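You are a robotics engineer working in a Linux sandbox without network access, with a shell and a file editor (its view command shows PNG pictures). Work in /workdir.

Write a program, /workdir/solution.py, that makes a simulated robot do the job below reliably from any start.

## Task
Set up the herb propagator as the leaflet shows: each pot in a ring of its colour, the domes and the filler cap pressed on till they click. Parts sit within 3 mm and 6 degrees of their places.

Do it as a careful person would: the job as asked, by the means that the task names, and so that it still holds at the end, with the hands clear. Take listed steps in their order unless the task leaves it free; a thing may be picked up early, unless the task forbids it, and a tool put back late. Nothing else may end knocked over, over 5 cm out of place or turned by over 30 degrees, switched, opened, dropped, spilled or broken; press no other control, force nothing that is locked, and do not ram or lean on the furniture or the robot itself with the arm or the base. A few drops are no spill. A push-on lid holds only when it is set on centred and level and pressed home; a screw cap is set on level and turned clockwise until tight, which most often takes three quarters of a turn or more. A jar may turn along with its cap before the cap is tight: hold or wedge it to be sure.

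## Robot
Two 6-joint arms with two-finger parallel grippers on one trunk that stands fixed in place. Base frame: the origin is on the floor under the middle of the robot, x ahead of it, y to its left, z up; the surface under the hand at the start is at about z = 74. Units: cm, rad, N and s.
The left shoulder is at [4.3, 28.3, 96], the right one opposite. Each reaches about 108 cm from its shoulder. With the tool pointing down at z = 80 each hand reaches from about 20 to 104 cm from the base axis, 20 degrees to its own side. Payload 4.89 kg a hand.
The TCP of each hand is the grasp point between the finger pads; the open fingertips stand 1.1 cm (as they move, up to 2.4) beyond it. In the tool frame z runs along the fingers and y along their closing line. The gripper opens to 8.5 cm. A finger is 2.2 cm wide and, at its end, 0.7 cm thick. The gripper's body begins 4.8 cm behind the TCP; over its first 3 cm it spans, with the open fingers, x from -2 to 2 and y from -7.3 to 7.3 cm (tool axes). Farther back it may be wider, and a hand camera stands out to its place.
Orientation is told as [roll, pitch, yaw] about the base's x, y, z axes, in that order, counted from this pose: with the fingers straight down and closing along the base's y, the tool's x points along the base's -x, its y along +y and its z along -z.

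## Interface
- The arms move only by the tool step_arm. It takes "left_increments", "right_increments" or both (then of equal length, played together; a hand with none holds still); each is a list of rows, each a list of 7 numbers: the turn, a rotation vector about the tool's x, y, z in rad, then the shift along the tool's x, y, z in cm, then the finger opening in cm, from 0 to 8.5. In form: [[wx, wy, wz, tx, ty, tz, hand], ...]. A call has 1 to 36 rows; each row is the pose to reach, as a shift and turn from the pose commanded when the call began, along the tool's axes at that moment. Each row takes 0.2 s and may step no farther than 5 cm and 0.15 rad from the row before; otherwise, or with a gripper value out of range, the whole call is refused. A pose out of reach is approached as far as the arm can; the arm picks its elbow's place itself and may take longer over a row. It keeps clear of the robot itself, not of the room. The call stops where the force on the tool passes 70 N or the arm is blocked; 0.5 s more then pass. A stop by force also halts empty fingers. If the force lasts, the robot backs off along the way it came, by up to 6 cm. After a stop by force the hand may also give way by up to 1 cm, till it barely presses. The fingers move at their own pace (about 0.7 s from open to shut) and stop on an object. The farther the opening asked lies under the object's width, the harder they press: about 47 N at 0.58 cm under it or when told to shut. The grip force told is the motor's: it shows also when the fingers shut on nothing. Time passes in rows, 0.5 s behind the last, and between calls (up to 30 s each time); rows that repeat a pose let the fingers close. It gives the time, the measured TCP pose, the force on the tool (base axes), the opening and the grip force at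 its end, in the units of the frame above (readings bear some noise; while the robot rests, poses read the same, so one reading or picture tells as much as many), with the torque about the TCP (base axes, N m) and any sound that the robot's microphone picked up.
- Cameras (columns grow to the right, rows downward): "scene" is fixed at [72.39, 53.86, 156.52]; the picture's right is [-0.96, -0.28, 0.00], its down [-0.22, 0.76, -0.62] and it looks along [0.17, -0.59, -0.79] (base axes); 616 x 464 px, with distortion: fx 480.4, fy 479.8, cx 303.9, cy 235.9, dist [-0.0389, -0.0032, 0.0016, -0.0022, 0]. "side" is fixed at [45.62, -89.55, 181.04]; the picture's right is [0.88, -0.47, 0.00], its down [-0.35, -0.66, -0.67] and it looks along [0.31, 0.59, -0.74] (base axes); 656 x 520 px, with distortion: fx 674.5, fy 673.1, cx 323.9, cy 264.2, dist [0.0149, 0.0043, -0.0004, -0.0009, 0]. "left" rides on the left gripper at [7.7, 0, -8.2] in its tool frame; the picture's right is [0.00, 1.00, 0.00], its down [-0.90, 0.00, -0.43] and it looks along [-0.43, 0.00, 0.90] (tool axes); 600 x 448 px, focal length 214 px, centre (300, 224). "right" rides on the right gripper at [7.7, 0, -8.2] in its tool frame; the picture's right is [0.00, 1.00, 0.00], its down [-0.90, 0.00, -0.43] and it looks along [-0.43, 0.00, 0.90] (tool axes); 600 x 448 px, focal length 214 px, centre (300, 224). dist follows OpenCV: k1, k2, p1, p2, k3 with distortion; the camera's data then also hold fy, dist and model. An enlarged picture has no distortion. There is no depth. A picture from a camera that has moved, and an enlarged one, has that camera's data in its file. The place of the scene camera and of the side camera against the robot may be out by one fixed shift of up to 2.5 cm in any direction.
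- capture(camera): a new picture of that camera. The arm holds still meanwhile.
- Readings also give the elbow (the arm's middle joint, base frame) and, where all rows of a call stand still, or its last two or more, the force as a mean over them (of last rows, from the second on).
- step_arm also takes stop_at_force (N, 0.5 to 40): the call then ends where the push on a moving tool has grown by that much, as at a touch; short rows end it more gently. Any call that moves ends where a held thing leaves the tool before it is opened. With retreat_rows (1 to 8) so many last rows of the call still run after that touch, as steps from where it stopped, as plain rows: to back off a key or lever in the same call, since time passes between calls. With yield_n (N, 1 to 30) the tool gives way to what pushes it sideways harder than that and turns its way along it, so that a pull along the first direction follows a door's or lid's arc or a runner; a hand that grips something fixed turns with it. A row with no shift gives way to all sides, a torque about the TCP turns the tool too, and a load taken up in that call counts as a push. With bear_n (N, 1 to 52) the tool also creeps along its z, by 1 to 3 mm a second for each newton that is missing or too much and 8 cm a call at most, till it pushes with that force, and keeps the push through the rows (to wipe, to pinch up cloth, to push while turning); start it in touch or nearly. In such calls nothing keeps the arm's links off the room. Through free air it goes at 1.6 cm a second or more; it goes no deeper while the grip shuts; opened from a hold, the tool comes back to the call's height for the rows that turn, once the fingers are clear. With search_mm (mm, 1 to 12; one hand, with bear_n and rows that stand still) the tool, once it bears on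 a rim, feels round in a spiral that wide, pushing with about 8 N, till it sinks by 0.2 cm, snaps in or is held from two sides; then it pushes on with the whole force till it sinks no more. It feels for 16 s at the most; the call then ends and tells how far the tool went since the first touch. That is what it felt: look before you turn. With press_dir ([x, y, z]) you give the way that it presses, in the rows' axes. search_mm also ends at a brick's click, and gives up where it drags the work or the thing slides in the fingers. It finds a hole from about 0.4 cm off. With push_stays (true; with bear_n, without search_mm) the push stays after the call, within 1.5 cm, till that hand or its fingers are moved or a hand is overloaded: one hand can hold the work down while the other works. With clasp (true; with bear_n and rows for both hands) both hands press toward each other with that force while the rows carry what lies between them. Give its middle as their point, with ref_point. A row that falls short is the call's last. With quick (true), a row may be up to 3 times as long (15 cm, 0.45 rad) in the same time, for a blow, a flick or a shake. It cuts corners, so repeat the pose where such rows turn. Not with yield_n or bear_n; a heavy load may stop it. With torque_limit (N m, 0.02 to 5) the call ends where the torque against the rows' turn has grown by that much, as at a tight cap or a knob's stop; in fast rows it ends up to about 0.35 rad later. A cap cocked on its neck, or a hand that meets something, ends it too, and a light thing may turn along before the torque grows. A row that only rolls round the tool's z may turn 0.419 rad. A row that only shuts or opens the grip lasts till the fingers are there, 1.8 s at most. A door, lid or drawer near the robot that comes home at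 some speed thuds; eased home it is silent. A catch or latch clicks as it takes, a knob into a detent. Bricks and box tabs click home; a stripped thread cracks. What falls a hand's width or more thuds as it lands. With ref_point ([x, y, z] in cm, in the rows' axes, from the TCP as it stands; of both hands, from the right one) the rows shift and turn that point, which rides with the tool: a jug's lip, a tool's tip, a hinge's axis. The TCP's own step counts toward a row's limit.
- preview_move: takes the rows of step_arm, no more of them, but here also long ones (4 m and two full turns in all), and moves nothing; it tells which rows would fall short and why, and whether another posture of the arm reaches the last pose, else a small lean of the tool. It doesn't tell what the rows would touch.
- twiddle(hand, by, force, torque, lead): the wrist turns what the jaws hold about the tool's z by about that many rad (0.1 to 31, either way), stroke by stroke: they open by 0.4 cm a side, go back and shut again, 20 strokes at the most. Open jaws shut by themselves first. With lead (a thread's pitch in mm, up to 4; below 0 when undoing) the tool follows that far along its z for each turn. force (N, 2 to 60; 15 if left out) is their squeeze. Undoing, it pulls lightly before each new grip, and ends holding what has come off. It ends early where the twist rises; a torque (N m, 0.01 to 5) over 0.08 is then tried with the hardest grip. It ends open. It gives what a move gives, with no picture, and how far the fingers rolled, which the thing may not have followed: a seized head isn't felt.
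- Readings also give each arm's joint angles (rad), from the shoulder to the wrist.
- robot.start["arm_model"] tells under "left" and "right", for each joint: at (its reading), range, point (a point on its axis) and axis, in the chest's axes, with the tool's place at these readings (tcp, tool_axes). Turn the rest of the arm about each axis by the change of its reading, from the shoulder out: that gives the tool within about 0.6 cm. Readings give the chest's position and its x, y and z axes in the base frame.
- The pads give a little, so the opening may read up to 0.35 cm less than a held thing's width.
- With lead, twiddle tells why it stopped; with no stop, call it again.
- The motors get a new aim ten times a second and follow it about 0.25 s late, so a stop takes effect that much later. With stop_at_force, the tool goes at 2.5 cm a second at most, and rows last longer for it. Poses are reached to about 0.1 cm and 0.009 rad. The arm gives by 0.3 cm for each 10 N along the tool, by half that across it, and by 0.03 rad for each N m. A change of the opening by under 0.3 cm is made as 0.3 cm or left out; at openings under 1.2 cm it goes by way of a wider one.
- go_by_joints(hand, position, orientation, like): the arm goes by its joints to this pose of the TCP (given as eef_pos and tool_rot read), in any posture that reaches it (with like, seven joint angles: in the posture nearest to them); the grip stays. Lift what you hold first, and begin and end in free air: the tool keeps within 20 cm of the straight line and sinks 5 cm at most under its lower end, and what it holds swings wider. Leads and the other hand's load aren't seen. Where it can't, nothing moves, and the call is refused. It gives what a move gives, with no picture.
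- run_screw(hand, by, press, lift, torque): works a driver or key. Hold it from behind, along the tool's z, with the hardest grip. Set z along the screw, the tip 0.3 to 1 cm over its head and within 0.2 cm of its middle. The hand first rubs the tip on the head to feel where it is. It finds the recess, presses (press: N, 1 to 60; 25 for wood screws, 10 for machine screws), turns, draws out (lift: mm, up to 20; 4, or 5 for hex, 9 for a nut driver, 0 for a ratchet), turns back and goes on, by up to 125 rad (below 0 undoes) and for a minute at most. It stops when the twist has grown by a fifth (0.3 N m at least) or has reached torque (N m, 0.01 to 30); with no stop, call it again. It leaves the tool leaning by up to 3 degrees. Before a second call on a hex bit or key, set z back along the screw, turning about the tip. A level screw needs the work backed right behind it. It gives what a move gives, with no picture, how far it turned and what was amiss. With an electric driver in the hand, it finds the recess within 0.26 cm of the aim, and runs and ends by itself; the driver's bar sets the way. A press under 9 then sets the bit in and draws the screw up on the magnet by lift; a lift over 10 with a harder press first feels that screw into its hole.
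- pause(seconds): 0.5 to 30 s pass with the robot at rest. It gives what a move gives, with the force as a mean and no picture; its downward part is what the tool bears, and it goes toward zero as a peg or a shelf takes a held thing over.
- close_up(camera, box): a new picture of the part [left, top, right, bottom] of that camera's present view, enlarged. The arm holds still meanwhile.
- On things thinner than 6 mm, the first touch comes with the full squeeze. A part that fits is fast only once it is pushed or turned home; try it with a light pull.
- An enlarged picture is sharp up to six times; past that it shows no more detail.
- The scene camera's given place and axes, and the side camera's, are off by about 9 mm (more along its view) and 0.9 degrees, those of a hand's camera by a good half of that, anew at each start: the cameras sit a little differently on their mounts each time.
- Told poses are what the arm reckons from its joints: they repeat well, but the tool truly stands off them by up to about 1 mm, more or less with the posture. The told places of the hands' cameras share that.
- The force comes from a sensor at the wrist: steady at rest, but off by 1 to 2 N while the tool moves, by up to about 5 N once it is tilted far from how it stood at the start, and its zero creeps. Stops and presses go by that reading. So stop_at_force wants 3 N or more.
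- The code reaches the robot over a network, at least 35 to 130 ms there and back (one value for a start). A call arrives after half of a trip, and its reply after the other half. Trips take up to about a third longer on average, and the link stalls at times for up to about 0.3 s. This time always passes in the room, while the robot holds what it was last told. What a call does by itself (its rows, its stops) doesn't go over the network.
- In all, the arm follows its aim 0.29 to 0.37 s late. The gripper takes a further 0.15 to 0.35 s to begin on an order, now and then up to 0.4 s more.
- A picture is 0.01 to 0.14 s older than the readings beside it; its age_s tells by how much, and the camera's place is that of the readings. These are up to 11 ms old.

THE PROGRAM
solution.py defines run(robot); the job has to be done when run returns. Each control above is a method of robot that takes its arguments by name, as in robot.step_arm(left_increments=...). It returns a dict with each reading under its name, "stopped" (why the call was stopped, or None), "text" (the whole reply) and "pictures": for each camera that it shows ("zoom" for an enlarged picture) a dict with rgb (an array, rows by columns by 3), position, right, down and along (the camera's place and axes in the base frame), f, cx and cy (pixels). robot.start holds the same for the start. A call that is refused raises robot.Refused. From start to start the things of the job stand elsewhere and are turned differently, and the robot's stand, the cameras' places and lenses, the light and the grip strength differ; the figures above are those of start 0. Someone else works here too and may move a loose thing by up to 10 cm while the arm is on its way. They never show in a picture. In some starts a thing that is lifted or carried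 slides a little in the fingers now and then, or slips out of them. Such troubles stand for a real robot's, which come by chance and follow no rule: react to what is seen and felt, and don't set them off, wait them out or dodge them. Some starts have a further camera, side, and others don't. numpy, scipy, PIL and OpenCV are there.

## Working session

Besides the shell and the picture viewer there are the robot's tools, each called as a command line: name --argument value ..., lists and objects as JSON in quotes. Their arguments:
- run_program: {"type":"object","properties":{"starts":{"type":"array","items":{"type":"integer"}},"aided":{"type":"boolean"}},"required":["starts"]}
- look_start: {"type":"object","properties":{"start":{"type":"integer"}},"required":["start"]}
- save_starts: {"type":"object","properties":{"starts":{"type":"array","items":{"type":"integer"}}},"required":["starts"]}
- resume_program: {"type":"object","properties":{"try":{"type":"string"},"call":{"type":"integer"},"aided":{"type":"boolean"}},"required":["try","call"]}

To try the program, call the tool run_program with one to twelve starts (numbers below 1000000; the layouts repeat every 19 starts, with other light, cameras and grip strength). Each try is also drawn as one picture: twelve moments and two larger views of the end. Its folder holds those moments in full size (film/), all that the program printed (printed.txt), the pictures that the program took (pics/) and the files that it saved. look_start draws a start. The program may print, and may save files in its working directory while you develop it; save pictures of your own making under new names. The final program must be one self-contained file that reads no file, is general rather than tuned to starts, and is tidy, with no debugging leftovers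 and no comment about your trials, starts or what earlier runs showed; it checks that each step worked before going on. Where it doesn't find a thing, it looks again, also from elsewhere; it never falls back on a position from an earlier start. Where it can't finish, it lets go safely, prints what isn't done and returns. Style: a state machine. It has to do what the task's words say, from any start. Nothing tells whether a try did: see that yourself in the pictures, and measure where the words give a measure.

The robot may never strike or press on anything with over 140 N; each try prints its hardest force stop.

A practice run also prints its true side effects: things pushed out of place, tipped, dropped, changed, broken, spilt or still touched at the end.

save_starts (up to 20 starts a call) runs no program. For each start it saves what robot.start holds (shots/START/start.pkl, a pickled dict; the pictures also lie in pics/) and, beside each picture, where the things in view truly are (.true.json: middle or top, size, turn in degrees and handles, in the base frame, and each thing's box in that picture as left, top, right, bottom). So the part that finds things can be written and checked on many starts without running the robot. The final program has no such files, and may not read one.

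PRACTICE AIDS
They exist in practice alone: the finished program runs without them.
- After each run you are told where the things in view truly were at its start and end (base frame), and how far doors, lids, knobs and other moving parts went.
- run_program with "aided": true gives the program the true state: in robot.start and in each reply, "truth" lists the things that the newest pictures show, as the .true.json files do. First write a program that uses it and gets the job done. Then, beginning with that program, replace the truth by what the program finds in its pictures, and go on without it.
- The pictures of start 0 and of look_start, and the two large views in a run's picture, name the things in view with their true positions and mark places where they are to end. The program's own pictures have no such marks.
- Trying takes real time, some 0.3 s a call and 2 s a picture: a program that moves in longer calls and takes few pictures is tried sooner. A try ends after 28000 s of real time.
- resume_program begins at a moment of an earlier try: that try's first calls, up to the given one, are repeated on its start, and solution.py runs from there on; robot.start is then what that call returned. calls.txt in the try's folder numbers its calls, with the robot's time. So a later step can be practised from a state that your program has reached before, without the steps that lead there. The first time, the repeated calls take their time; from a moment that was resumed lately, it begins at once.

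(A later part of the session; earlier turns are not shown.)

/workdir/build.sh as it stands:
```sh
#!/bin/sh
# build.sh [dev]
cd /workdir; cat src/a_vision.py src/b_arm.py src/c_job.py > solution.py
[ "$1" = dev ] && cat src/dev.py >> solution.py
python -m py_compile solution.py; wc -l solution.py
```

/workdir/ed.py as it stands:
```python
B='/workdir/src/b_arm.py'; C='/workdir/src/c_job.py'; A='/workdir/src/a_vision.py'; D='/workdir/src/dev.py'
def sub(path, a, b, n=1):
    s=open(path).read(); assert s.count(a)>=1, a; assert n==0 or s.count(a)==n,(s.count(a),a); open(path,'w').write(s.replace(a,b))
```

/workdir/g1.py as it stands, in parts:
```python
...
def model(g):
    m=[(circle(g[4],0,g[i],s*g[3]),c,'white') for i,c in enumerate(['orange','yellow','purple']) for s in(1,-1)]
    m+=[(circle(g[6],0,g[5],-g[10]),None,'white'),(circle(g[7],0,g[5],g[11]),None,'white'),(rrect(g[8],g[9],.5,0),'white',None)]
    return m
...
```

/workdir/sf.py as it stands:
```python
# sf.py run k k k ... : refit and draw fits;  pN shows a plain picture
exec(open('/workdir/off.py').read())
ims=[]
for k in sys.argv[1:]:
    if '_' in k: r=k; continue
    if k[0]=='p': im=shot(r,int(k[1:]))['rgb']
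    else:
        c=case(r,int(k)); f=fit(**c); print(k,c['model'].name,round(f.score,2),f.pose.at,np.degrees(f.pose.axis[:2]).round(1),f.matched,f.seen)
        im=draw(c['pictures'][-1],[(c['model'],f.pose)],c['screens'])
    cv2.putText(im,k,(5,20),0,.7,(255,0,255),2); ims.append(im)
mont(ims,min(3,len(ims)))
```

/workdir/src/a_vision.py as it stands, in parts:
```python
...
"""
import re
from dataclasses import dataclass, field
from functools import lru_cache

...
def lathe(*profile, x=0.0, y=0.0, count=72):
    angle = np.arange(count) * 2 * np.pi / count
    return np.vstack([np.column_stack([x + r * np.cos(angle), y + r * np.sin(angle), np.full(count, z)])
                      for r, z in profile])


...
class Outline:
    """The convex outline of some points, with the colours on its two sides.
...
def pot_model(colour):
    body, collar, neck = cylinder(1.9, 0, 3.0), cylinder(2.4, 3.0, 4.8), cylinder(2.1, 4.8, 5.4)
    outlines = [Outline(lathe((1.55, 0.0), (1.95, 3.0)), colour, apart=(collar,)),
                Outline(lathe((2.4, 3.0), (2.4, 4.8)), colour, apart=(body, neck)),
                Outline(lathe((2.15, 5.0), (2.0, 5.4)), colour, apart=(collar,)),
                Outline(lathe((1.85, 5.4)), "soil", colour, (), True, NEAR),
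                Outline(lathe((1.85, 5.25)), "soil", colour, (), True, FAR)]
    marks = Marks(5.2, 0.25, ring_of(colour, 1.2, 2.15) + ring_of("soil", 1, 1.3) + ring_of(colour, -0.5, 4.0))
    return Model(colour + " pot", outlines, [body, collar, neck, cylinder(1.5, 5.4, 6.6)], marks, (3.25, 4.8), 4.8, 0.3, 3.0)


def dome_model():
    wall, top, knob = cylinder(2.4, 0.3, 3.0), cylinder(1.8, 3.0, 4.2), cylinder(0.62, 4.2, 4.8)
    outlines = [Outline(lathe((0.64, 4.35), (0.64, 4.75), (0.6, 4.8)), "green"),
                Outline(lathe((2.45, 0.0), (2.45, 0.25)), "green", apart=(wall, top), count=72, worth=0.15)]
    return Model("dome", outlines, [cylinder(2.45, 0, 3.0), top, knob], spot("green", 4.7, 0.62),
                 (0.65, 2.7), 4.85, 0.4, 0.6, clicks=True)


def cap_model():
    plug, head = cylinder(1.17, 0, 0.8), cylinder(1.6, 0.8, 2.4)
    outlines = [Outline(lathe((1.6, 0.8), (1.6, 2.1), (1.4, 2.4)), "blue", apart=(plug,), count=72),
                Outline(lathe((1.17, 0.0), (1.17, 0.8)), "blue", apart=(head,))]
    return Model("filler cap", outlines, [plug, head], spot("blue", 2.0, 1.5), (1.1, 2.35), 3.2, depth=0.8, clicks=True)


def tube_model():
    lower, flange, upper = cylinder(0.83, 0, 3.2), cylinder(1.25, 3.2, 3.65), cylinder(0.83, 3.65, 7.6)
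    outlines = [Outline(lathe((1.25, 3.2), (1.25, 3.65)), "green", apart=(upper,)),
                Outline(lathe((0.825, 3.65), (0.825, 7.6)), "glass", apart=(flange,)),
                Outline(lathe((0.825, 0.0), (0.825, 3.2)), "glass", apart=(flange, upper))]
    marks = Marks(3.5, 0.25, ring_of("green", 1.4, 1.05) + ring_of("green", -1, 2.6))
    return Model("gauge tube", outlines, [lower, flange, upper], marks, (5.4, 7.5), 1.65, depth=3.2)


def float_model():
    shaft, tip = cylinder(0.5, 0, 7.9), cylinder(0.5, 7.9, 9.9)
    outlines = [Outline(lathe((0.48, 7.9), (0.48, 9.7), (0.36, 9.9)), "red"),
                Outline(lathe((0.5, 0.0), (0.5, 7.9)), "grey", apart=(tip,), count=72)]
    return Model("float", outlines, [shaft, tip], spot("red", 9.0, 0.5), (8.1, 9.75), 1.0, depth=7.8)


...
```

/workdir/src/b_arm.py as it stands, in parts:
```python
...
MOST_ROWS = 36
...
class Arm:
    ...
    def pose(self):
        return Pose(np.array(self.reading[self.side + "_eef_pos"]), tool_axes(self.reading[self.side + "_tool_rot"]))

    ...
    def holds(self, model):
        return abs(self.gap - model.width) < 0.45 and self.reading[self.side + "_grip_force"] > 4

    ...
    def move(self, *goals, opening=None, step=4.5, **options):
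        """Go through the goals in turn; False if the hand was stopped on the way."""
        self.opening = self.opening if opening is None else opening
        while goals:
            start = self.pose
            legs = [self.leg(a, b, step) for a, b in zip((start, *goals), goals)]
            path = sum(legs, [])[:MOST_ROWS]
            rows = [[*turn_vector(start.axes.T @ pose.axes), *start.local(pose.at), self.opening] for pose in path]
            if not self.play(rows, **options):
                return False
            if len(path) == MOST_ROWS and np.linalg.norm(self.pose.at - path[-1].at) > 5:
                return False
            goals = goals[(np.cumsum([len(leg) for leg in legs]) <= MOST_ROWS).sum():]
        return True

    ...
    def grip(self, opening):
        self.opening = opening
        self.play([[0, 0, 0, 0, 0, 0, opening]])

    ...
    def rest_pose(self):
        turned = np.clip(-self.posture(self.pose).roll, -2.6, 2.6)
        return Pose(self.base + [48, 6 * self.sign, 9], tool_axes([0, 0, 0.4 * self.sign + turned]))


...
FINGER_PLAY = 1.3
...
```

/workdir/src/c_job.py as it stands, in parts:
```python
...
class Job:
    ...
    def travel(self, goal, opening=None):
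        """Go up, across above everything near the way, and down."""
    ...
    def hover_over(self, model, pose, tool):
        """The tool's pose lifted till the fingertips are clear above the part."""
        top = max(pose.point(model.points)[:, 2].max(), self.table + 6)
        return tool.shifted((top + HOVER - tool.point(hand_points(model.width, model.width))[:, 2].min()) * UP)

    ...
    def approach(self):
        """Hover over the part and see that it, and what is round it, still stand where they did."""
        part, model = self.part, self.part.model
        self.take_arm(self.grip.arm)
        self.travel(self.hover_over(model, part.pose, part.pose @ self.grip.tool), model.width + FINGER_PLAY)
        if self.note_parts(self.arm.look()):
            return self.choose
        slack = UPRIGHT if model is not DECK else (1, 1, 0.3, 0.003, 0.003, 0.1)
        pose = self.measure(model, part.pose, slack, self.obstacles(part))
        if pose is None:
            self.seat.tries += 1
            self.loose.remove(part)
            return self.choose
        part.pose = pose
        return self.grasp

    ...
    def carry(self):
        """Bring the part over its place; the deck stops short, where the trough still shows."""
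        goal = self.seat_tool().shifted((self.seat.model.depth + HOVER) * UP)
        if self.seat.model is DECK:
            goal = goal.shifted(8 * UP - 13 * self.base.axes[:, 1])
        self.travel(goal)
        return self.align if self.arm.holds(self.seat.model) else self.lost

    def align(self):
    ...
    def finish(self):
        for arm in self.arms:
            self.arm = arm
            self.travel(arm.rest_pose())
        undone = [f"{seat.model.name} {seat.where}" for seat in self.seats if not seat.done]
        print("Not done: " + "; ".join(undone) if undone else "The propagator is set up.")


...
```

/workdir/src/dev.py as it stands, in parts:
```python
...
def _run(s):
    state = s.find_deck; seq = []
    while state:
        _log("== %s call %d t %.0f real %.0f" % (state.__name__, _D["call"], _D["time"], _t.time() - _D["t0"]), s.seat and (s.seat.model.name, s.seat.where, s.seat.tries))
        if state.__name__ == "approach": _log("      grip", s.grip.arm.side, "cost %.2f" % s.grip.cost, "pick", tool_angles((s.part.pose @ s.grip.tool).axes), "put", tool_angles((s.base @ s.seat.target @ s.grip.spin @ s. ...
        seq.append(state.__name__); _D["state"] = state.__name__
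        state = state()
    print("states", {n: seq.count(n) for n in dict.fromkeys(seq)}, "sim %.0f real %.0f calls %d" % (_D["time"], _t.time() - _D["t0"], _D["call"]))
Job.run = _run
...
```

```bash
cd /workdir && python - <<'E'
from ed import *
sub(A,'''Outline(lathe((2.4, 3.0), (2.4, 4.8)), colour, apart=(body, neck)),''','''Outline(lathe((2.4, 3.0), (2.39, 4.76)), colour, apart=(body, neck), worth=0.5),''')
sub(A,'(1.85, 5.4)','(1.9, 5.39)'); sub(A,'(1.85, 5.25)','(1.9, 5.26)')
sub(A,'(0.64, 4.35)','(0.64, 4.4)'); sub(A,'lathe((2.45, 0.0), (2.45, 0.25))','lathe((2.39, 0.0), (2.39, 0.27))')
sub(A,'lathe((1.6, 0.8), (1.6, 2.1), (1.4, 2.4))','lathe((1.59, 0.8), (1.59, 2.1), (1.4, 2.4))')
sub(A,'(1.25, 3.65)), "green"','(1.25, 3.7)), "green"'); sub(A,'0.825','0.85',0); sub(A,'lathe((0.5, 0.0), (0.5, 7.9))','lathe((0.48, 0.0), (0.48, 7.9))')
sub(B,'''            if len(path) == MOST_ROWS and np.linalg.norm(self.pose.at - path[-1].at) > 5:
                return False
''','''            if np.linalg.norm(self.pose.at - path[-1].at) > 1.5:
                return False
''')
sub(C,'''        self.travel(self.hover_over(model, part.pose, part.pose @ self.grip.tool), model.width + FINGER_PLAY)
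''','''        if not self.travel(self.hover_over(model, part.pose, part.pose @ self.grip.tool), model.width + FINGER_PLAY):
            self.seat.tries += 1
            self.travel(self.arm.rest_pose())
            return self.choose
''')
sub(C,'''        self.travel(goal)
        return self.align if self.arm.holds(self.seat.model) else self.lost
''','''        arrived = self.travel(goal)
        if not self.arm.holds(self.seat.model):
            return self.lost
        return self.align if arrived else self.put_back
''')
sub(D,'''    print("states", {n: seq.count(n) for n in dict.fromkeys(seq)}, "sim''','''    print(" ".join("%s:%d" % (n, seq.count(n)) for n in dict.fromkeys(seq) if n not in ("find_deck", "find_trough", "calibrate_other", "finish", "choose", "release")), "sim''')
sub(C,'''        undone = [f"{seat.model.name} {seat.where}" for seat in self.seats if not seat.done]
        print("Not done: " + "; ".join(undone) if undone else "The propagator is set up.")''','''        undone = Counter(seat.model.name for seat in self.seats if not seat.done)
        print("Not in place: " + ", ".join(f"{count} x {name}" for name, count in undone.items()) if undone else "The propagator is set up.")''')
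sub(A,'import re\n','import re\nfrom collections import Counter\n')
E
python sf.py 8_2 76 78 80 126 134 25 96 98 103; ./build.sh dev
```

```text
76 yellow pot 0.92 [ 94.096 -38.925  73.989] [0.1 0. ] [ 0. 34.  0. 17. 31.] [ 0. 34.  0. 17. 31.]
78 yellow pot 0.87 [86.652  9.328 79.558] [0.4 0.4] [ 0. 20.  0. 17. 31.] [ 0. 26.  0. 17. 31.]
80 yellow pot 0.8 [86.522  9.352 74.77 ] [0.  0.1] [ 0. 18.  0. 16. 32.] [ 0. 35.  0. 16. 32.]
126 orange pot 0.83 [86.839 16.906 79.55 ] [0.  0.3] [ 0. 18.  0. 13. 35.] [ 0. 29.  0. 13. 35.]
134 orange pot 0.62 [79.58  17.31  74.719] [0. 0.] [ 0.  0.  0.  0. 48.] [ 0. 48.  0.  0. 48.]
25 filler cap 0.68 [78.671 -4.785 79.868] [0.3 0.2] [43.  0.] [57.  0.]
96 purple pot 0.86 [85.992  1.801 79.516] [0.4 0.4] [ 0. 11.  0. 19. 29.] [ 0. 17.  0. 19. 29.]
98 purple pot 0.74 [86.084  1.733 74.81 ] [0.2 0.1] [ 0. 13.  0. 19. 29.] [ 0. 39.  0. 19. 29.]
103 yellow pot 0.84 [79.348  9.74  79.692] [0.7 0.1] [ 0. 21.  0. 12. 36.] [ 0. 31.  0. 12. 36.]
1393 solution.py
```

run_program --starts '[0,1,3,4,5,6,7,8,9,10,11,12]' --aided true

```text
start 0: the program ran to its end; ended at 110 s after 66 calls; force stops 0; side effects: none; picture: runs/009_start0/film.png
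truly, at the start (base frame, cm): propagator trough middle [85.0, -8.0, 76.1], turned -90.0 degrees; gauge tube middle [83.0, 15.9, 78.2], turned -89.0 degrees; red-tipped float middle [76.0, 15.8, 79.3], turned -89.0 degrees; pot deck middle [88.3, 29.1, 75.8], turned 1.0 degrees; orange basil pot middle [110.2, -34.0, 76.7], turned -14.0 degrees; orange basil pot middle [85.2, -54.0, 76.7], turned -3.0 degrees; yellow parsley pot middle [106.3, -43.3, 76.7], turned -160.0 degrees; yellow parsley pot middle [99.2, -34.1, 77.1], turned -7.0 degrees; purple chive pot middle [95.5, -48.4, 77.1], turned 31.0 degrees; purple chive pot middle [91.3, -29.9, 77.1], turned -90.0 degrees; clear dome middle [83.7, -29.9, 76.8], turned -90.0 degrees; clear dome middle [83.7, -38.5, 76.8], turned -90.0 degrees; blue filler cap middle [90.0, 16.0, 75.6], turned -89.0 degrees; clear dome middle [83.7, -47.1, 76.8], turned -90.0 degrees; clear dome middle [76.1, -29.9, 76.8], turned -90.0 degrees; clear dome middle [76.1, -38.5, 76.8], turned -90.0 degrees
truly, at the end (base frame, cm): propagator trough middle [85.0, -8.1, 76.1], turned -90.0 degrees; gauge tube middle [83.0, 15.9, 78.2], turned -89.0 degrees; red-tipped float middle [76.0, 15.8, 79.3], turned -89.0 degrees; pot deck middle [85.0, -8.2, 78.8], turned -90.0 degrees; orange basil pot middle [110.2, -34.0, 76.7], turned -14.0 degrees; orange basil pot middle [85.2, -54.0, 76.7], turned -3.0 degrees; yellow parsley pot middle [106.3, -43.3, 76.7], turned -160.0 degrees; yellow parsley pot middle [99.2, -34.1, 77.1], turned -7.0 degrees; purple chive pot middle [95.5, -48.4, 77.1], turned 31.0 degrees; purple chive pot middle [91.3, -29.9, 77.1], turned -90.0 degrees; clear dome middle [83.7, -29.9, 76.8], turned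 -90.0 degrees; clear dome middle [83.7, -38.5, 76.8], turned -90.0 degrees; blue filler cap middle [81.4, -20.0, 78.2], turned -69.0 degrees; clear dome middle [83.7, -47.1, 76.8], turned -90.0 degrees; clear dome middle [76.1, -29.9, 76.8], turned -90.0 degrees; clear dome middle [76.1, -38.5, 76.8], turned -90.0 degrees
Not in place: 2 x orange pot, 2 x yellow pot, 2 x purple pot, 6 x dome, 1 x gauge tube, 1 x float
approach:2 grasp:2 carry:2 align:2 insert:2 check:2 press:1 sim 110 real 160 calls 66

start 1: the program ran to its end; ended at 382 s after 252 calls; force stops 0; side effects: none; picture: runs/009_start1/film.png
truly, at the start (base frame, cm): propagator trough middle [83.0, -3.2, 76.1], turned -90.0 degrees; gauge tube middle [83.0, 19.3, 78.2], turned -90.0 degrees; red-tipped float middle [76.0, 19.3, 79.3], turned -90.0 degrees; pot deck middle [88.5, 32.5, 75.8], turned 0.0 degrees; orange basil pot middle [102.0, -33.2, 77.1], turned -27.0 degrees; orange basil pot middle [91.3, -33.5, 77.1], turned -90.0 degrees; yellow parsley pot middle [94.2, -41.1, 77.1], turned -119.0 degrees; yellow parsley pot middle [98.9, -24.9, 77.1], turned -90.0 degrees; purple chive pot middle [107.5, -49.5, 76.7], turned 66.0 degrees; purple chive pot middle [84.6, -49.4, 76.7], turned 55.0 degrees; clear dome middle [83.7, -24.9, 76.8], turned -90.0 degrees; clear dome middle [83.7, -33.5, 76.8], turned -90.0 degrees; blue filler cap middle [90.0, 19.3, 75.6], turned -90.0 degrees; clear dome middle [83.7, -42.1, 76.8], turned -90.0 degrees; clear dome middle [76.1, -24.9, 76.8], turned -90.0 degrees; clear dome middle [76.1, -33.5, 76.8], turned -90.0 degrees
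truly, at the end (base frame, cm): propagator trough middle [83.0, -3.6, 76.1], turned -90.0 degrees; gauge tube middle [83.0, 19.3, 78.2], turned -90.0 degrees; red-tipped float middle [76.0, 19.3, 79.3], turned -90.0 degrees; pot deck middle [83.0, -3.7, 78.8], turned -90.0 degrees; orange basil pot middle [79.3, 6.8, 77.5], turned 147.0 degrees; orange basil pot middle [86.5, 6.7, 77.5], turned -55.0 degrees; yellow parsley pot middle [86.0, -0.8, 79.1], turned -60.0 degrees; yellow parsley pot middle [79.4, -0.8, 77.5], turned -34.0 degrees; purple chive pot middle [79.4, -8.4, 77.5], turned 96.0 degrees; purple chive pot middle [86.6, -8.5, 77.5], turned 107.0 degrees; clear dome middle [83.7, -24.9, 76.8], turned -90.0 degrees; clear dome middle [83.7, -33.5, 76.8], turned -90.0 degrees; blue filler cap middle [79.4, -15.5, 78.2], turned -84.0 degrees; clear dome middle [83.7, -42.1, 76.8], turned -90.0 degrees; clear dome middle [76.1, -24.9, 76.8], turned -90.0 degrees; clear dome middle [76.2, -33.5, 76.8], turned -89.0 degrees
Not in place: 5 x dome, 1 x gauge tube, 1 x float
approach:13 grasp:10 carry:16 align:16 insert:16 check:9 press:2 search:1 put_back:1 find_base:1 sim 382 real 701 calls 252

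start 3: the program ran to its end; ended at 493 s after 311 calls; force stops 0; side effects: none; picture: runs/009_start3/film.png
truly, at the start (base frame, cm): propagator trough middle [82.7, -3.4, 76.1], turned -87.0 degrees; gauge tube middle [82.7, 19.5, 78.2], turned -88.0 degrees; red-tipped float middle [75.7, 19.3, 79.3], turned -88.0 degrees; pot deck middle [87.8, 32.9, 75.8], turned 2.0 degrees; orange basil pot middle [90.3, -44.8, 77.1], turned -6.0 degrees; orange basil pot middle [91.3, -33.5, 77.1], turned -90.0 degrees; yellow parsley pot middle [111.1, -29.8, 76.7], turned -138.0 degrees; yellow parsley pot middle [108.2, -42.7, 76.7], turned -145.0 degrees; purple chive pot middle [108.2, -50.6, 76.7], turned -10.0 degrees; purple chive pot middle [91.3, -24.9, 77.1], turned -90.0 degrees; clear dome middle [83.7, -24.9, 76.8], turned -90.0 degrees; clear dome middle [83.7, -33.5, 76.8], turned -90.0 degrees; blue filler cap middle [89.7, 19.7, 75.6], turned -88.0 degrees; clear dome middle [83.7, -42.1, 76.8], turned -90.0 degrees; clear dome middle [76.1, -24.9, 76.8], turned -90.0 degrees; clear dome middle [76.1, -33.5, 76.8], turned -90.0 degrees
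truly, at the end (base frame, cm): propagator trough middle [82.2, -3.3, 76.1], turned -86.0 degrees; gauge tube middle [82.7, 19.5, 78.2], turned -88.0 degrees; red-tipped float middle [75.7, 19.3, 79.3], turned -88.0 degrees; pot deck middle [82.2, -3.2, 78.8], turned -86.0 degrees; orange basil pot middle [85.0, 7.5, 77.5], turned 18.0 degrees; orange basil pot middle [86.2, -15.3, 80.0], turned -92.0 degrees; yellow parsley pot middle [78.4, -0.7, 77.5], turned 157.0 degrees; yellow parsley pot middle [85.5, -0.1, 77.5], turned -102.0 degrees; purple chive pot middle [78.9, -8.2, 77.5], turned -140.0 degrees; purple chive pot middle [86.1, -7.7, 77.5], turned 146.0 degrees; clear dome middle [83.7, -24.9, 76.8], turned -90.0 degrees; clear dome middle [83.5, -33.2, 76.8], turned -89.0 degrees; blue filler cap middle [79.5, -15.3, 78.2], turned -74.0 degrees; clear dome middle [77.9, 6.9, 80.2], turned -60.0 degrees; clear dome middle [86.1, -7.7, 82.0], turned -121.0 degrees; clear dome middle [85.5, -0.1, 82.0], turned -52.0 degrees
Not in place: 3 x dome, 1 x gauge tube, 1 x float
approach:15 grasp:14 carry:18 align:18 insert:18 check:12 press:4 search:1 put_back:1 find_base:1 sim 493 real 876 calls 311

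start 4: the program ran to its end; ended at 70 s after 43 calls; force stops 0; side effects: none; picture: runs/009_start4/film.png
truly, at the start (base frame, cm): propagator trough middle [84.8, -13.1, 76.1], turned -87.0 degrees; gauge tube middle [83.0, 9.3, 78.2], turned -90.0 degrees; red-tipped float middle [76.0, 9.3, 79.3], turned -90.0 degrees; pot deck middle [88.5, 22.5, 75.8], turned 0.0 degrees; orange basil pot middle [100.2, -38.7, 77.1], turned 169.0 degrees; orange basil pot middle [110.9, -48.0, 76.7], turned 57.0 degrees; yellow parsley pot middle [91.3, -52.1, 77.1], turned -90.0 degrees; yellow parsley pot middle [111.0, -39.2, 76.7], turned -174.0 degrees; purple chive pot middle [84.9, -59.5, 76.7], turned -104.0 degrees; purple chive pot middle [90.9, -44.5, 77.1], turned -140.0 degrees; clear dome middle [83.7, -34.9, 76.8], turned -90.0 degrees; clear dome middle [83.7, -43.5, 76.8], turned -90.0 degrees; blue filler cap middle [90.0, 9.3, 75.6], turned -90.0 degrees; clear dome middle [83.7, -52.1, 76.8], turned -90.0 degrees; clear dome middle [76.1, -34.9, 76.8], turned -90.0 degrees; clear dome middle [76.1, -43.5, 76.8], turned -90.0 degrees
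truly, at the end (base frame, cm): propagator trough middle [84.8, -13.0, 76.1], turned -87.0 degrees; gauge tube middle [83.0, 9.3, 78.2], turned -90.0 degrees; red-tipped float middle [76.0, 9.3, 79.3], turned -90.0 degrees; pot deck middle [84.9, -13.0, 78.8], turned -87.0 degrees; orange basil pot middle [100.2, -38.7, 77.1], turned 169.0 degrees; orange basil pot middle [110.9, -48.0, 76.7], turned 57.0 degrees; yellow parsley pot middle [91.3, -52.1, 77.1], turned -90.0 degrees; yellow parsley pot middle [111.0, -39.2, 76.7], turned -174.0 degrees; purple chive pot middle [84.9, -59.5, 76.7], turned -104.0 degrees; purple chive pot middle [90.9, -44.5, 77.1], turned -140.0 degrees; clear dome middle [83.7, -34.9, 76.8], turned -90.0 degrees; clear dome middle [83.7, -43.5, 76.8], turned -90.0 degrees; blue filler cap middle [90.0, 9.3, 75.6], turned -90.0 degrees; clear dome middle [83.7, -52.1, 76.8], turned -90.0 degrees; clear dome middle [76.1, -34.9, 76.8], turned -90.0 degrees; clear dome middle [76.1, -43.5, 76.8], turned -90.0 degrees
Not in place: 1 x filler cap, 2 x orange pot, 2 x yellow pot, 2 x purple pot, 6 x dome, 1 x gauge tube, 1 x float
approach:1 grasp:1 carry:1 align:1 insert:1 check:1 search:4 sim 70 real 106 calls 43

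start 5: the program ran to its end; ended at 626 s after 404 calls; force stops 0; side effects: none; picture: runs/009_start5/film.png
truly, at the start (base frame, cm): propagator trough middle [85.0, -3.0, 76.1], turned -90.0 degrees; gauge tube middle [83.0, 19.3, 78.2], turned -90.0 degrees; red-tipped float middle [76.0, 19.3, 79.3], turned -90.0 degrees; pot deck middle [88.5, 32.5, 75.8], turned 0.0 degrees; orange basil pot middle [111.9, -46.1, 76.7], turned 177.0 degrees; orange basil pot middle [95.9, -32.6, 77.1], turned -80.0 degrees; yellow parsley pot middle [90.9, -40.3, 77.1], turned 5.0 degrees; yellow parsley pot middle [106.5, -36.1, 76.7], turned 80.0 degrees; purple chive pot middle [98.9, -42.1, 77.1], turned -90.0 degrees; purple chive pot middle [91.3, -24.9, 77.1], turned -90.0 degrees; clear dome middle [83.7, -24.9, 76.8], turned -90.0 degrees; clear dome middle [83.7, -33.5, 76.8], turned -90.0 degrees; blue filler cap middle [90.0, 19.3, 75.6], turned -90.0 degrees; clear dome middle [83.7, -42.1, 76.8], turned -90.0 degrees; clear dome middle [76.1, -24.9, 76.8], turned -90.0 degrees; clear dome middle [76.1, -33.5, 76.8], turned -90.0 degrees
truly, at the end (base frame, cm): propagator trough middle [84.7, -2.9, 76.1], turned -90.0 degrees; gauge tube middle [88.2, -14.8, 78.4], turned -109.0 degrees; red-tipped float middle [88.1, -14.9, 79.3], turned -116.0 degrees; pot deck middle [84.7, -3.0, 78.8], turned -90.0 degrees; orange basil pot middle [81.2, 7.4, 77.5], turned -152.0 degrees; orange basil pot middle [88.4, 7.4, 77.5], turned -99.0 degrees; yellow parsley pot middle [88.3, -0.2, 77.5], turned 23.0 degrees; yellow parsley pot middle [81.2, -0.2, 77.5], turned 51.0 degrees; purple chive pot middle [81.1, -7.7, 77.5], turned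 -61.0 degrees; purple chive pot middle [88.3, -7.7, 77.5], turned -78.0 degrees; clear dome middle [81.1, -7.7, 82.0], turned -89.0 degrees; clear dome middle [81.2, -0.2, 82.0], turned -70.0 degrees; blue filler cap middle [81.0, -14.7, 78.2], turned -84.0 degrees; clear dome middle [88.3, -7.7, 82.0], turned -70.0 degrees; clear dome middle [81.2, 7.4, 82.0], turned -70.0 degrees; clear dome middle [88.3, -0.2, 82.0], turned -45.0 degrees
The propagator is set up.
approach:23 grasp:20 carry:21 align:21 insert:21 check:20 press:7 search:1 inspect:1 sim 626 real 1134 calls 404

start 6: the program ran to its end; ended at 433 s after 260 calls; force stops 0; side effects: none; picture: runs/009_start6/film.png
truly, at the start (base frame, cm): propagator trough middle [84.4, -2.9, 76.1], turned -89.0 degrees; gauge tube middle [83.0, 19.3, 78.2], turned -90.0 degrees; red-tipped float middle [76.0, 19.3, 79.3], turned -90.0 degrees; pot deck middle [88.5, 32.5, 75.8], turned 0.0 degrees; orange basil pot middle [102.3, -34.5, 77.1], turned -68.0 degrees; orange basil pot middle [95.4, -31.0, 77.1], turned 179.0 degrees; yellow parsley pot middle [91.3, -42.1, 77.1], turned -90.0 degrees; yellow parsley pot middle [98.9, -24.9, 77.1], turned -90.0 degrees; purple chive pot middle [94.5, -49.6, 76.7], turned 91.0 degrees; purple chive pot middle [91.3, -24.9, 77.1], turned -90.0 degrees; clear dome middle [83.7, -24.9, 76.8], turned -90.0 degrees; clear dome middle [83.7, -33.5, 76.8], turned -90.0 degrees; blue filler cap middle [90.0, 19.3, 75.6], turned -90.0 degrees; clear dome middle [83.7, -42.1, 76.8], turned -90.0 degrees; clear dome middle [76.1, -24.9, 76.8], turned -90.0 degrees; clear dome middle [76.1, -33.5, 76.8], turned -90.0 degrees
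truly, at the end (base frame, cm): propagator trough middle [84.4, -2.9, 76.1], turned -89.0 degrees; gauge tube middle [83.0, 19.3, 78.2], turned -90.0 degrees; red-tipped float middle [76.0, 19.3, 79.3], turned -90.0 degrees; pot deck middle [84.5, -2.9, 78.8], turned -89.0 degrees; orange basil pot middle [80.8, 7.5, 77.5], turned -38.0 degrees; orange basil pot middle [88.0, 7.6, 77.5], turned -161.0 degrees; yellow parsley pot middle [88.0, 0.0, 77.5], turned -66.0 degrees; yellow parsley pot middle [80.9, -0.1, 77.5], turned 12.0 degrees; purple chive pot middle [93.1, -50.1, 76.2], turned 107.0 degrees; purple chive pot middle [88.2, -7.6, 77.5], turned -64.0 degrees; clear dome middle [83.7, -24.9, 76.8], turned -90.0 degrees; clear dome middle [83.7, -33.5, 76.8], turned -90.0 degrees; blue filler cap middle [81.1, -14.7, 78.2], turned -80.0 degrees; clear dome middle [83.7, -42.1, 76.8], turned -90.0 degrees; clear dome middle [76.1, -24.9, 76.8], turned -90.0 degrees; clear dome middle [76.1, -33.5, 76.8], turned -90.0 degrees
Not in place: 1 x purple pot, 6 x dome, 1 x gauge tube, 1 x float
approach:10 grasp:9 carry:9 align:7 insert:7 check:7 press:1 search:8 lost:2 sim 433 real 677 calls 260

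start 7: the program ran to its end; ended at 474 s after 309 calls; force stops 0; side effects: none; picture: runs/009_start7/film.png
truly, at the start (base frame, cm): propagator trough middle [83.3, -3.3, 76.1], turned -88.0 degrees; gauge tube middle [82.8, 19.9, 78.2], turned -86.0 degrees; red-tipped float middle [75.8, 19.5, 79.3], turned -86.0 degrees; pot deck middle [87.4, 33.4, 75.8], turned 4.0 degrees; orange basil pot middle [108.4, -24.5, 76.7], turned 145.0 degrees; orange basil pot middle [92.5, -35.0, 77.1], turned 1.0 degrees; yellow parsley pot middle [98.1, -49.4, 76.7], turned 126.0 degrees; yellow parsley pot middle [98.9, -24.9, 77.1], turned -90.0 degrees; purple chive pot middle [106.9, -48.8, 76.7], turned -176.0 degrees; purple chive pot middle [91.3, -24.9, 77.1], turned -90.0 degrees; clear dome middle [83.7, -24.9, 76.8], turned -90.0 degrees; clear dome middle [83.7, -33.5, 76.8], turned -90.0 degrees; blue filler cap middle [89.7, 20.4, 75.6], turned -86.0 degrees; clear dome middle [83.7, -42.1, 76.8], turned -90.0 degrees; clear dome middle [76.1, -24.9, 76.8], turned -90.0 degrees; clear dome middle [76.1, -33.5, 76.8], turned -90.0 degrees
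truly, at the end (base frame, cm): propagator trough middle [83.7, -3.6, 76.1], turned -91.0 degrees; gauge tube middle [82.8, 19.9, 78.2], turned -86.0 degrees; red-tipped float middle [75.8, 19.5, 79.3], turned -86.0 degrees; pot deck middle [83.8, -3.6, 78.8], turned -91.0 degrees; orange basil pot middle [80.4, 6.8, 77.5], turned -20.0 degrees; orange basil pot middle [87.5, 6.8, 77.5], turned 10.0 degrees; yellow parsley pot middle [87.4, -1.0, 77.5], turned 78.0 degrees; yellow parsley pot middle [79.6, -1.0, 79.2], turned 173.0 degrees; purple chive pot middle [79.1, -8.0, 79.5], turned -149.0 degrees; purple chive pot middle [87.4, -8.5, 77.5], turned 33.0 degrees; clear dome middle [83.7, -24.9, 76.8], turned -90.0 degrees; clear dome middle [83.7, -33.4, 76.8], turned -87.0 degrees; blue filler cap middle [80.0, -15.4, 78.2], turned -78.0 degrees; clear dome middle [87.4, -8.5, 82.0], turned -15.0 degrees; clear dome middle [80.4, 6.8, 82.0], turned -71.0 degrees; clear dome middle [87.4, -1.0, 82.0], turned 105.0 degrees
Not in place: 2 x dome, 1 x gauge tube, 1 x float
approach:13 grasp:13 carry:19 align:19 insert:19 check:12 press:5 search:1 put_back:1 find_base:1 sim 474 real 893 calls 309

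start 8: the program ran to its end; ended at 550 s after 346 calls; force stops 0; side effects: none; picture: runs/009_start8/film.png
truly, at the start (base frame, cm): propagator trough middle [85.0, -3.0, 76.1], turned -90.0 degrees; gauge tube middle [83.0, 19.3, 78.2], turned -90.0 degrees; red-tipped float middle [76.0, 19.3, 79.3], turned -90.0 degrees; pot deck middle [88.5, 32.5, 75.8], turned 0.0 degrees; orange basil pot middle [97.5, -29.3, 77.1], turned 133.0 degrees; orange basil pot middle [90.2, -35.5, 77.1], turned -91.0 degrees; yellow parsley pot middle [91.8, -42.2, 77.1], turned -99.0 degrees; yellow parsley pot middle [110.2, -30.8, 76.7], turned -82.0 degrees; purple chive pot middle [100.9, -46.9, 77.1], turned 89.0 degrees; purple chive pot middle [90.4, -26.9, 77.1], turned -91.0 degrees; clear dome middle [82.8, -26.7, 76.8], turned -91.0 degrees; clear dome middle [82.6, -35.3, 76.8], turned -91.0 degrees; blue filler cap middle [90.0, 19.3, 75.6], turned -90.0 degrees; clear dome middle [82.4, -43.9, 76.8], turned -91.0 degrees; clear dome middle [75.2, -26.5, 76.8], turned -91.0 degrees; clear dome middle [75.0, -35.1, 76.8], turned -91.0 degrees
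truly, at the end (base frame, cm): propagator trough middle [85.0, -3.3, 76.1], turned -91.0 degrees; gauge tube middle [83.0, 19.3, 78.2], turned -90.0 degrees; red-tipped float middle [76.0, 19.3, 79.3], turned -90.0 degrees; pot deck middle [85.0, -3.2, 78.8], turned -91.0 degrees; orange basil pot middle [81.6, 7.2, 77.5], turned 171.0 degrees; orange basil pot middle [88.7, 7.2, 77.5], turned -122.0 degrees; yellow parsley pot middle [88.7, -0.4, 77.5], turned -79.0 degrees; yellow parsley pot middle [80.8, -0.1, 79.2], turned -129.0 degrees; purple chive pot middle [81.3, -7.9, 77.5], turned 77.0 degrees; purple chive pot middle [88.5, -8.2, 77.5], turned -170.0 degrees; clear dome middle [82.8, -26.7, 76.8], turned -91.0 degrees; clear dome middle [84.2, -32.3, 76.8], turned -87.0 degrees; blue filler cap middle [81.2, -15.0, 78.2], turned -82.0 degrees; clear dome middle [88.5, -8.2, 82.0], turned -67.0 degrees; clear dome middle [81.6, 7.2, 82.0], turned -68.0 degrees; clear dome middle [88.7, -0.4, 82.0], turned -53.0 degrees
Not in place: 2 x dome, 1 x gauge tube, 1 x float
approach:17 grasp:16 carry:19 align:19 insert:16 check:12 press:5 search:1 put_back:4 find_base:4 sim 550 real 994 calls 346

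start 9: the program ran to its end; ended at 120 s after 73 calls; force stops 0; side effects: none; picture: runs/009_start9/film.png
truly, at the start (base frame, cm): propagator trough middle [85.0, -3.0, 76.1], turned -90.0 degrees; gauge tube middle [83.0, 19.3, 78.2], turned -90.0 degrees; red-tipped float middle [76.0, 19.3, 79.3], turned -90.0 degrees; pot deck middle [88.5, 32.5, 75.8], turned 0.0 degrees; orange basil pot middle [112.1, -26.0, 76.7], turned 16.0 degrees; orange basil pot middle [93.7, -32.9, 77.1], turned -121.0 degrees; yellow parsley pot middle [84.5, -51.1, 76.7], turned -146.0 degrees; yellow parsley pot middle [97.8, -24.2, 77.1], turned -90.0 degrees; purple chive pot middle [102.4, -49.4, 76.7], turned 104.0 degrees; purple chive pot middle [90.2, -24.2, 77.1], turned -90.0 degrees; clear dome middle [82.6, -24.2, 76.8], turned -90.0 degrees; clear dome middle [82.6, -32.8, 76.8], turned -90.0 degrees; blue filler cap middle [90.0, 19.3, 75.6], turned -90.0 degrees; clear dome middle [82.6, -41.4, 76.8], turned -90.0 degrees; clear dome middle [75.0, -24.2, 76.8], turned -90.0 degrees; clear dome middle [75.0, -32.8, 76.8], turned -90.0 degrees
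truly, at the end (base frame, cm): propagator trough middle [85.0, -2.9, 76.1], turned -90.0 degrees; gauge tube middle [83.0, 19.3, 78.2], turned -90.0 degrees; red-tipped float middle [76.0, 19.3, 79.3], turned -90.0 degrees; pot deck middle [84.9, -2.9, 78.8], turned -90.0 degrees; orange basil pot middle [112.1, -26.0, 76.7], turned 16.0 degrees; orange basil pot middle [93.7, -32.9, 77.1], turned -121.0 degrees; yellow parsley pot middle [84.5, -51.1, 76.7], turned -146.0 degrees; yellow parsley pot middle [97.8, -24.2, 77.1], turned -90.0 degrees; purple chive pot middle [102.4, -49.4, 76.7], turned 104.0 degrees; purple chive pot middle [90.2, -24.2, 77.1], turned -90.0 degrees; clear dome middle [82.6, -24.2, 76.8], turned -90.0 degrees; clear dome middle [82.6, -32.8, 76.8], turned -90.0 degrees; blue filler cap middle [81.3, -14.7, 78.2], turned -81.0 degrees; clear dome middle [82.6, -41.4, 76.8], turned -90.0 degrees; clear dome middle [75.0, -24.2, 76.8], turned -90.0 degrees; clear dome middle [75.0, -32.8, 76.8], turned -90.0 degrees
Not in place: 2 x orange pot, 2 x yellow pot, 2 x purple pot, 6 x dome, 1 x gauge tube, 1 x float
approach:2 grasp:2 carry:3 align:3 insert:3 check:2 press:1 sim 120 real 181 calls 73

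start 10: the program ran to its end; ended at 87 s after 47 calls; force stops 0; side effects: none; picture: runs/009_start10/film.png
truly, at the start (base frame, cm): propagator trough middle [85.0, -8.0, 76.1], turned -90.0 degrees; gauge tube middle [83.0, 14.3, 78.2], turned -90.0 degrees; red-tipped float middle [76.0, 14.3, 79.3], turned -90.0 degrees; pot deck middle [88.5, 27.5, 75.8], turned 0.0 degrees; orange basil pot middle [98.3, -39.2, 77.1], turned -89.0 degrees; orange basil pot middle [101.8, -50.3, 77.1], turned -159.0 degrees; yellow parsley pot middle [91.7, -32.1, 77.1], turned -83.0 degrees; yellow parsley pot middle [98.1, -30.6, 77.1], turned -89.0 degrees; purple chive pot middle [89.3, -54.6, 76.7], turned 10.0 degrees; purple chive pot middle [109.8, -32.6, 76.7], turned -166.0 degrees; clear dome middle [82.9, -30.9, 76.8], turned -89.0 degrees; clear dome middle [83.1, -39.5, 76.8], turned -89.0 degrees; blue filler cap middle [90.0, 14.3, 75.6], turned -90.0 degrees; clear dome middle [83.2, -48.0, 76.8], turned -89.0 degrees; clear dome middle [75.3, -31.0, 76.8], turned -89.0 degrees; clear dome middle [75.5, -39.6, 76.8], turned -89.0 degrees
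truly, at the end (base frame, cm): propagator trough middle [85.0, -7.9, 76.1], turned -90.0 degrees; gauge tube middle [83.0, 14.3, 78.2], turned -90.0 degrees; red-tipped float middle [76.0, 14.3, 79.3], turned -90.0 degrees; pot deck middle [85.1, -7.8, 78.8], turned -90.0 degrees; orange basil pot middle [98.3, -39.2, 77.1], turned -89.0 degrees; orange basil pot middle [101.8, -50.3, 77.1], turned -159.0 degrees; yellow parsley pot middle [91.7, -32.1, 77.1], turned -83.0 degrees; yellow parsley pot middle [98.1, -30.6, 77.1], turned -89.0 degrees; purple chive pot middle [89.3, -54.6, 76.7], turned 10.0 degrees; purple chive pot middle [109.8, -32.6, 76.7], turned -166.0 degrees; clear dome middle [82.9, -30.9, 76.8], turned -89.0 degrees; clear dome middle [83.1, -39.5, 76.8], turned -89.0 degrees; blue filler cap middle [90.0, 14.3, 75.6], turned -90.0 degrees; clear dome middle [83.2, -48.0, 76.8], turned -89.0 degrees; clear dome middle [75.3, -31.0, 76.8], turned -89.0 degrees; clear dome middle [75.5, -39.6, 76.8], turned -89.0 degrees
Not in place: 1 x filler cap, 2 x orange pot, 2 x yellow pot, 2 x purple pot, 6 x dome, 1 x gauge tube, 1 x float
approach:2 grasp:1 carry:1 align:1 insert:1 check:1 search:4 sim 87 real 119 calls 47

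start 11: the program ran to its end; ended at 452 s after 267 calls; force stops 0; side effects: none; picture: runs/009_start11/film.png
truly, at the start (base frame, cm): propagator trough middle [82.7, -8.4, 76.1], turned -89.0 degrees; gauge tube middle [83.0, 14.3, 78.2], turned -90.0 degrees; red-tipped float middle [76.0, 14.3, 79.3], turned -90.0 degrees; pot deck middle [88.5, 27.5, 75.8], turned 0.0 degrees; orange basil pot middle [112.1, -49.0, 76.7], turned -151.0 degrees; orange basil pot middle [96.4, -41.5, 77.1], turned 156.0 degrees; yellow parsley pot middle [111.4, -35.6, 76.7], turned 65.0 degrees; yellow parsley pot middle [98.9, -29.9, 77.1], turned -90.0 degrees; purple chive pot middle [95.7, -53.8, 76.7], turned -3.0 degrees; purple chive pot middle [85.1, -54.7, 76.7], turned 178.0 degrees; clear dome middle [83.7, -29.9, 76.8], turned -90.0 degrees; clear dome middle [83.7, -38.5, 76.8], turned -90.0 degrees; blue filler cap middle [90.0, 14.3, 75.6], turned -90.0 degrees; clear dome middle [83.7, -47.1, 76.8], turned -90.0 degrees; clear dome middle [76.1, -29.9, 76.8], turned -90.0 degrees; clear dome middle [76.1, -38.5, 76.8], turned -90.0 degrees
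truly, at the end (base frame, cm): propagator trough middle [82.7, -8.4, 76.1], turned -89.0 degrees; gauge tube middle [83.0, 14.3, 78.2], turned -90.0 degrees; red-tipped float middle [76.0, 14.3, 79.3], turned -90.0 degrees; pot deck middle [82.8, -8.4, 78.8], turned -89.0 degrees; orange basil pot middle [79.1, 2.0, 77.5], turned 167.0 degrees; orange basil pot middle [86.3, 2.1, 77.5], turned -176.0 degrees; yellow parsley pot middle [79.2, -5.6, 77.5], turned 36.0 degrees; yellow parsley pot middle [86.4, -5.5, 77.5], turned -78.0 degrees; purple chive pot middle [86.5, -13.1, 77.5], turned -68.0 degrees; purple chive pot middle [93.5, -32.0, 77.1], turned 25.0 degrees; clear dome middle [83.7, -29.9, 76.8], turned -90.0 degrees; clear dome middle [83.7, -38.5, 76.8], turned -90.0 degrees; blue filler cap middle [79.4, -20.2, 78.2], turned -89.0 degrees; clear dome middle [83.4, -47.4, 76.8], turned -89.0 degrees; clear dome middle [76.1, -29.9, 76.8], turned -90.0 degrees; clear dome middle [76.1, -38.5, 76.8], turned -90.0 degrees
Not in place: 1 x purple pot, 6 x dome, 1 x gauge tube, 1 x float
approach:8 grasp:8 carry:8 align:7 insert:7 check:7 press:1 search:9 lost:1 sim 452 real 744 calls 267

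start 12: the program ran to its end; ended at 547 s after 332 calls; force stops 0; side effects: none; picture: runs/009_start12/film.png
truly, at the start (base frame, cm): propagator trough middle [85.0, 7.0, 76.1], turned -90.0 degrees; gauge tube middle [82.7, 31.0, 78.2], turned -90.0 degrees; red-tipped float middle [75.7, 31.1, 79.3], turned -90.0 degrees; pot deck middle [88.2, 44.2, 75.8], turned 0.0 degrees; orange basil pot middle [99.7, -26.2, 77.1], turned 126.0 degrees; orange basil pot middle [107.3, -35.9, 76.7], turned -56.0 degrees; yellow parsley pot middle [91.1, -38.3, 76.7], turned 31.0 degrees; yellow parsley pot middle [109.9, -20.0, 76.7], turned 116.0 degrees; purple chive pot middle [110.0, -28.3, 76.7], turned 97.0 degrees; purple chive pot middle [90.6, -14.4, 77.1], turned -91.0 degrees; clear dome middle [83.0, -14.3, 76.8], turned -91.0 degrees; clear dome middle [82.8, -22.9, 76.8], turned -91.0 degrees; blue filler cap middle [89.7, 31.0, 75.6], turned -90.0 degrees; clear dome middle [82.6, -31.5, 76.8], turned -91.0 degrees; clear dome middle [75.4, -14.1, 76.8], turned -91.0 degrees; clear dome middle [75.2, -22.7, 76.8], turned -91.0 degrees
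truly, at the end (base frame, cm): propagator trough middle [85.3, 7.0, 76.1], turned -90.0 degrees; gauge tube middle [89.0, -4.8, 78.4], turned -121.0 degrees; red-tipped float middle [88.9, -4.9, 79.3], turned -111.0 degrees; pot deck middle [85.4, 7.0, 78.8], turned -90.0 degrees; orange basil pot middle [89.1, 17.4, 77.5], turned -144.0 degrees; orange basil pot middle [81.8, 17.4, 77.5], turned -3.0 degrees; yellow parsley pot middle [89.0, 9.9, 77.5], turned 62.0 degrees; yellow parsley pot middle [81.8, 9.8, 77.5], turned 97.0 degrees; purple chive pot middle [81.7, 2.3, 77.5], turned 119.0 degrees; purple chive pot middle [89.0, 2.3, 77.5], turned -65.0 degrees; clear dome middle [81.7, 2.3, 82.0], turned 149.0 degrees; clear dome middle [81.8, 9.8, 82.0], turned -69.0 degrees; blue filler cap middle [81.7, -4.8, 78.2], turned 70.0 degrees; clear dome middle [89.0, 2.3, 82.0], turned -41.0 degrees; clear dome middle [81.8, 17.4, 82.0], turned -53.0 degrees; clear dome middle [89.0, 9.9, 82.0], turned -115.0 degrees
The propagator is set up.
approach:16 grasp:16 carry:16 align:16 insert:16 check:16 press:7 search:1 inspect:1 sim 547 real 951 calls 332
```

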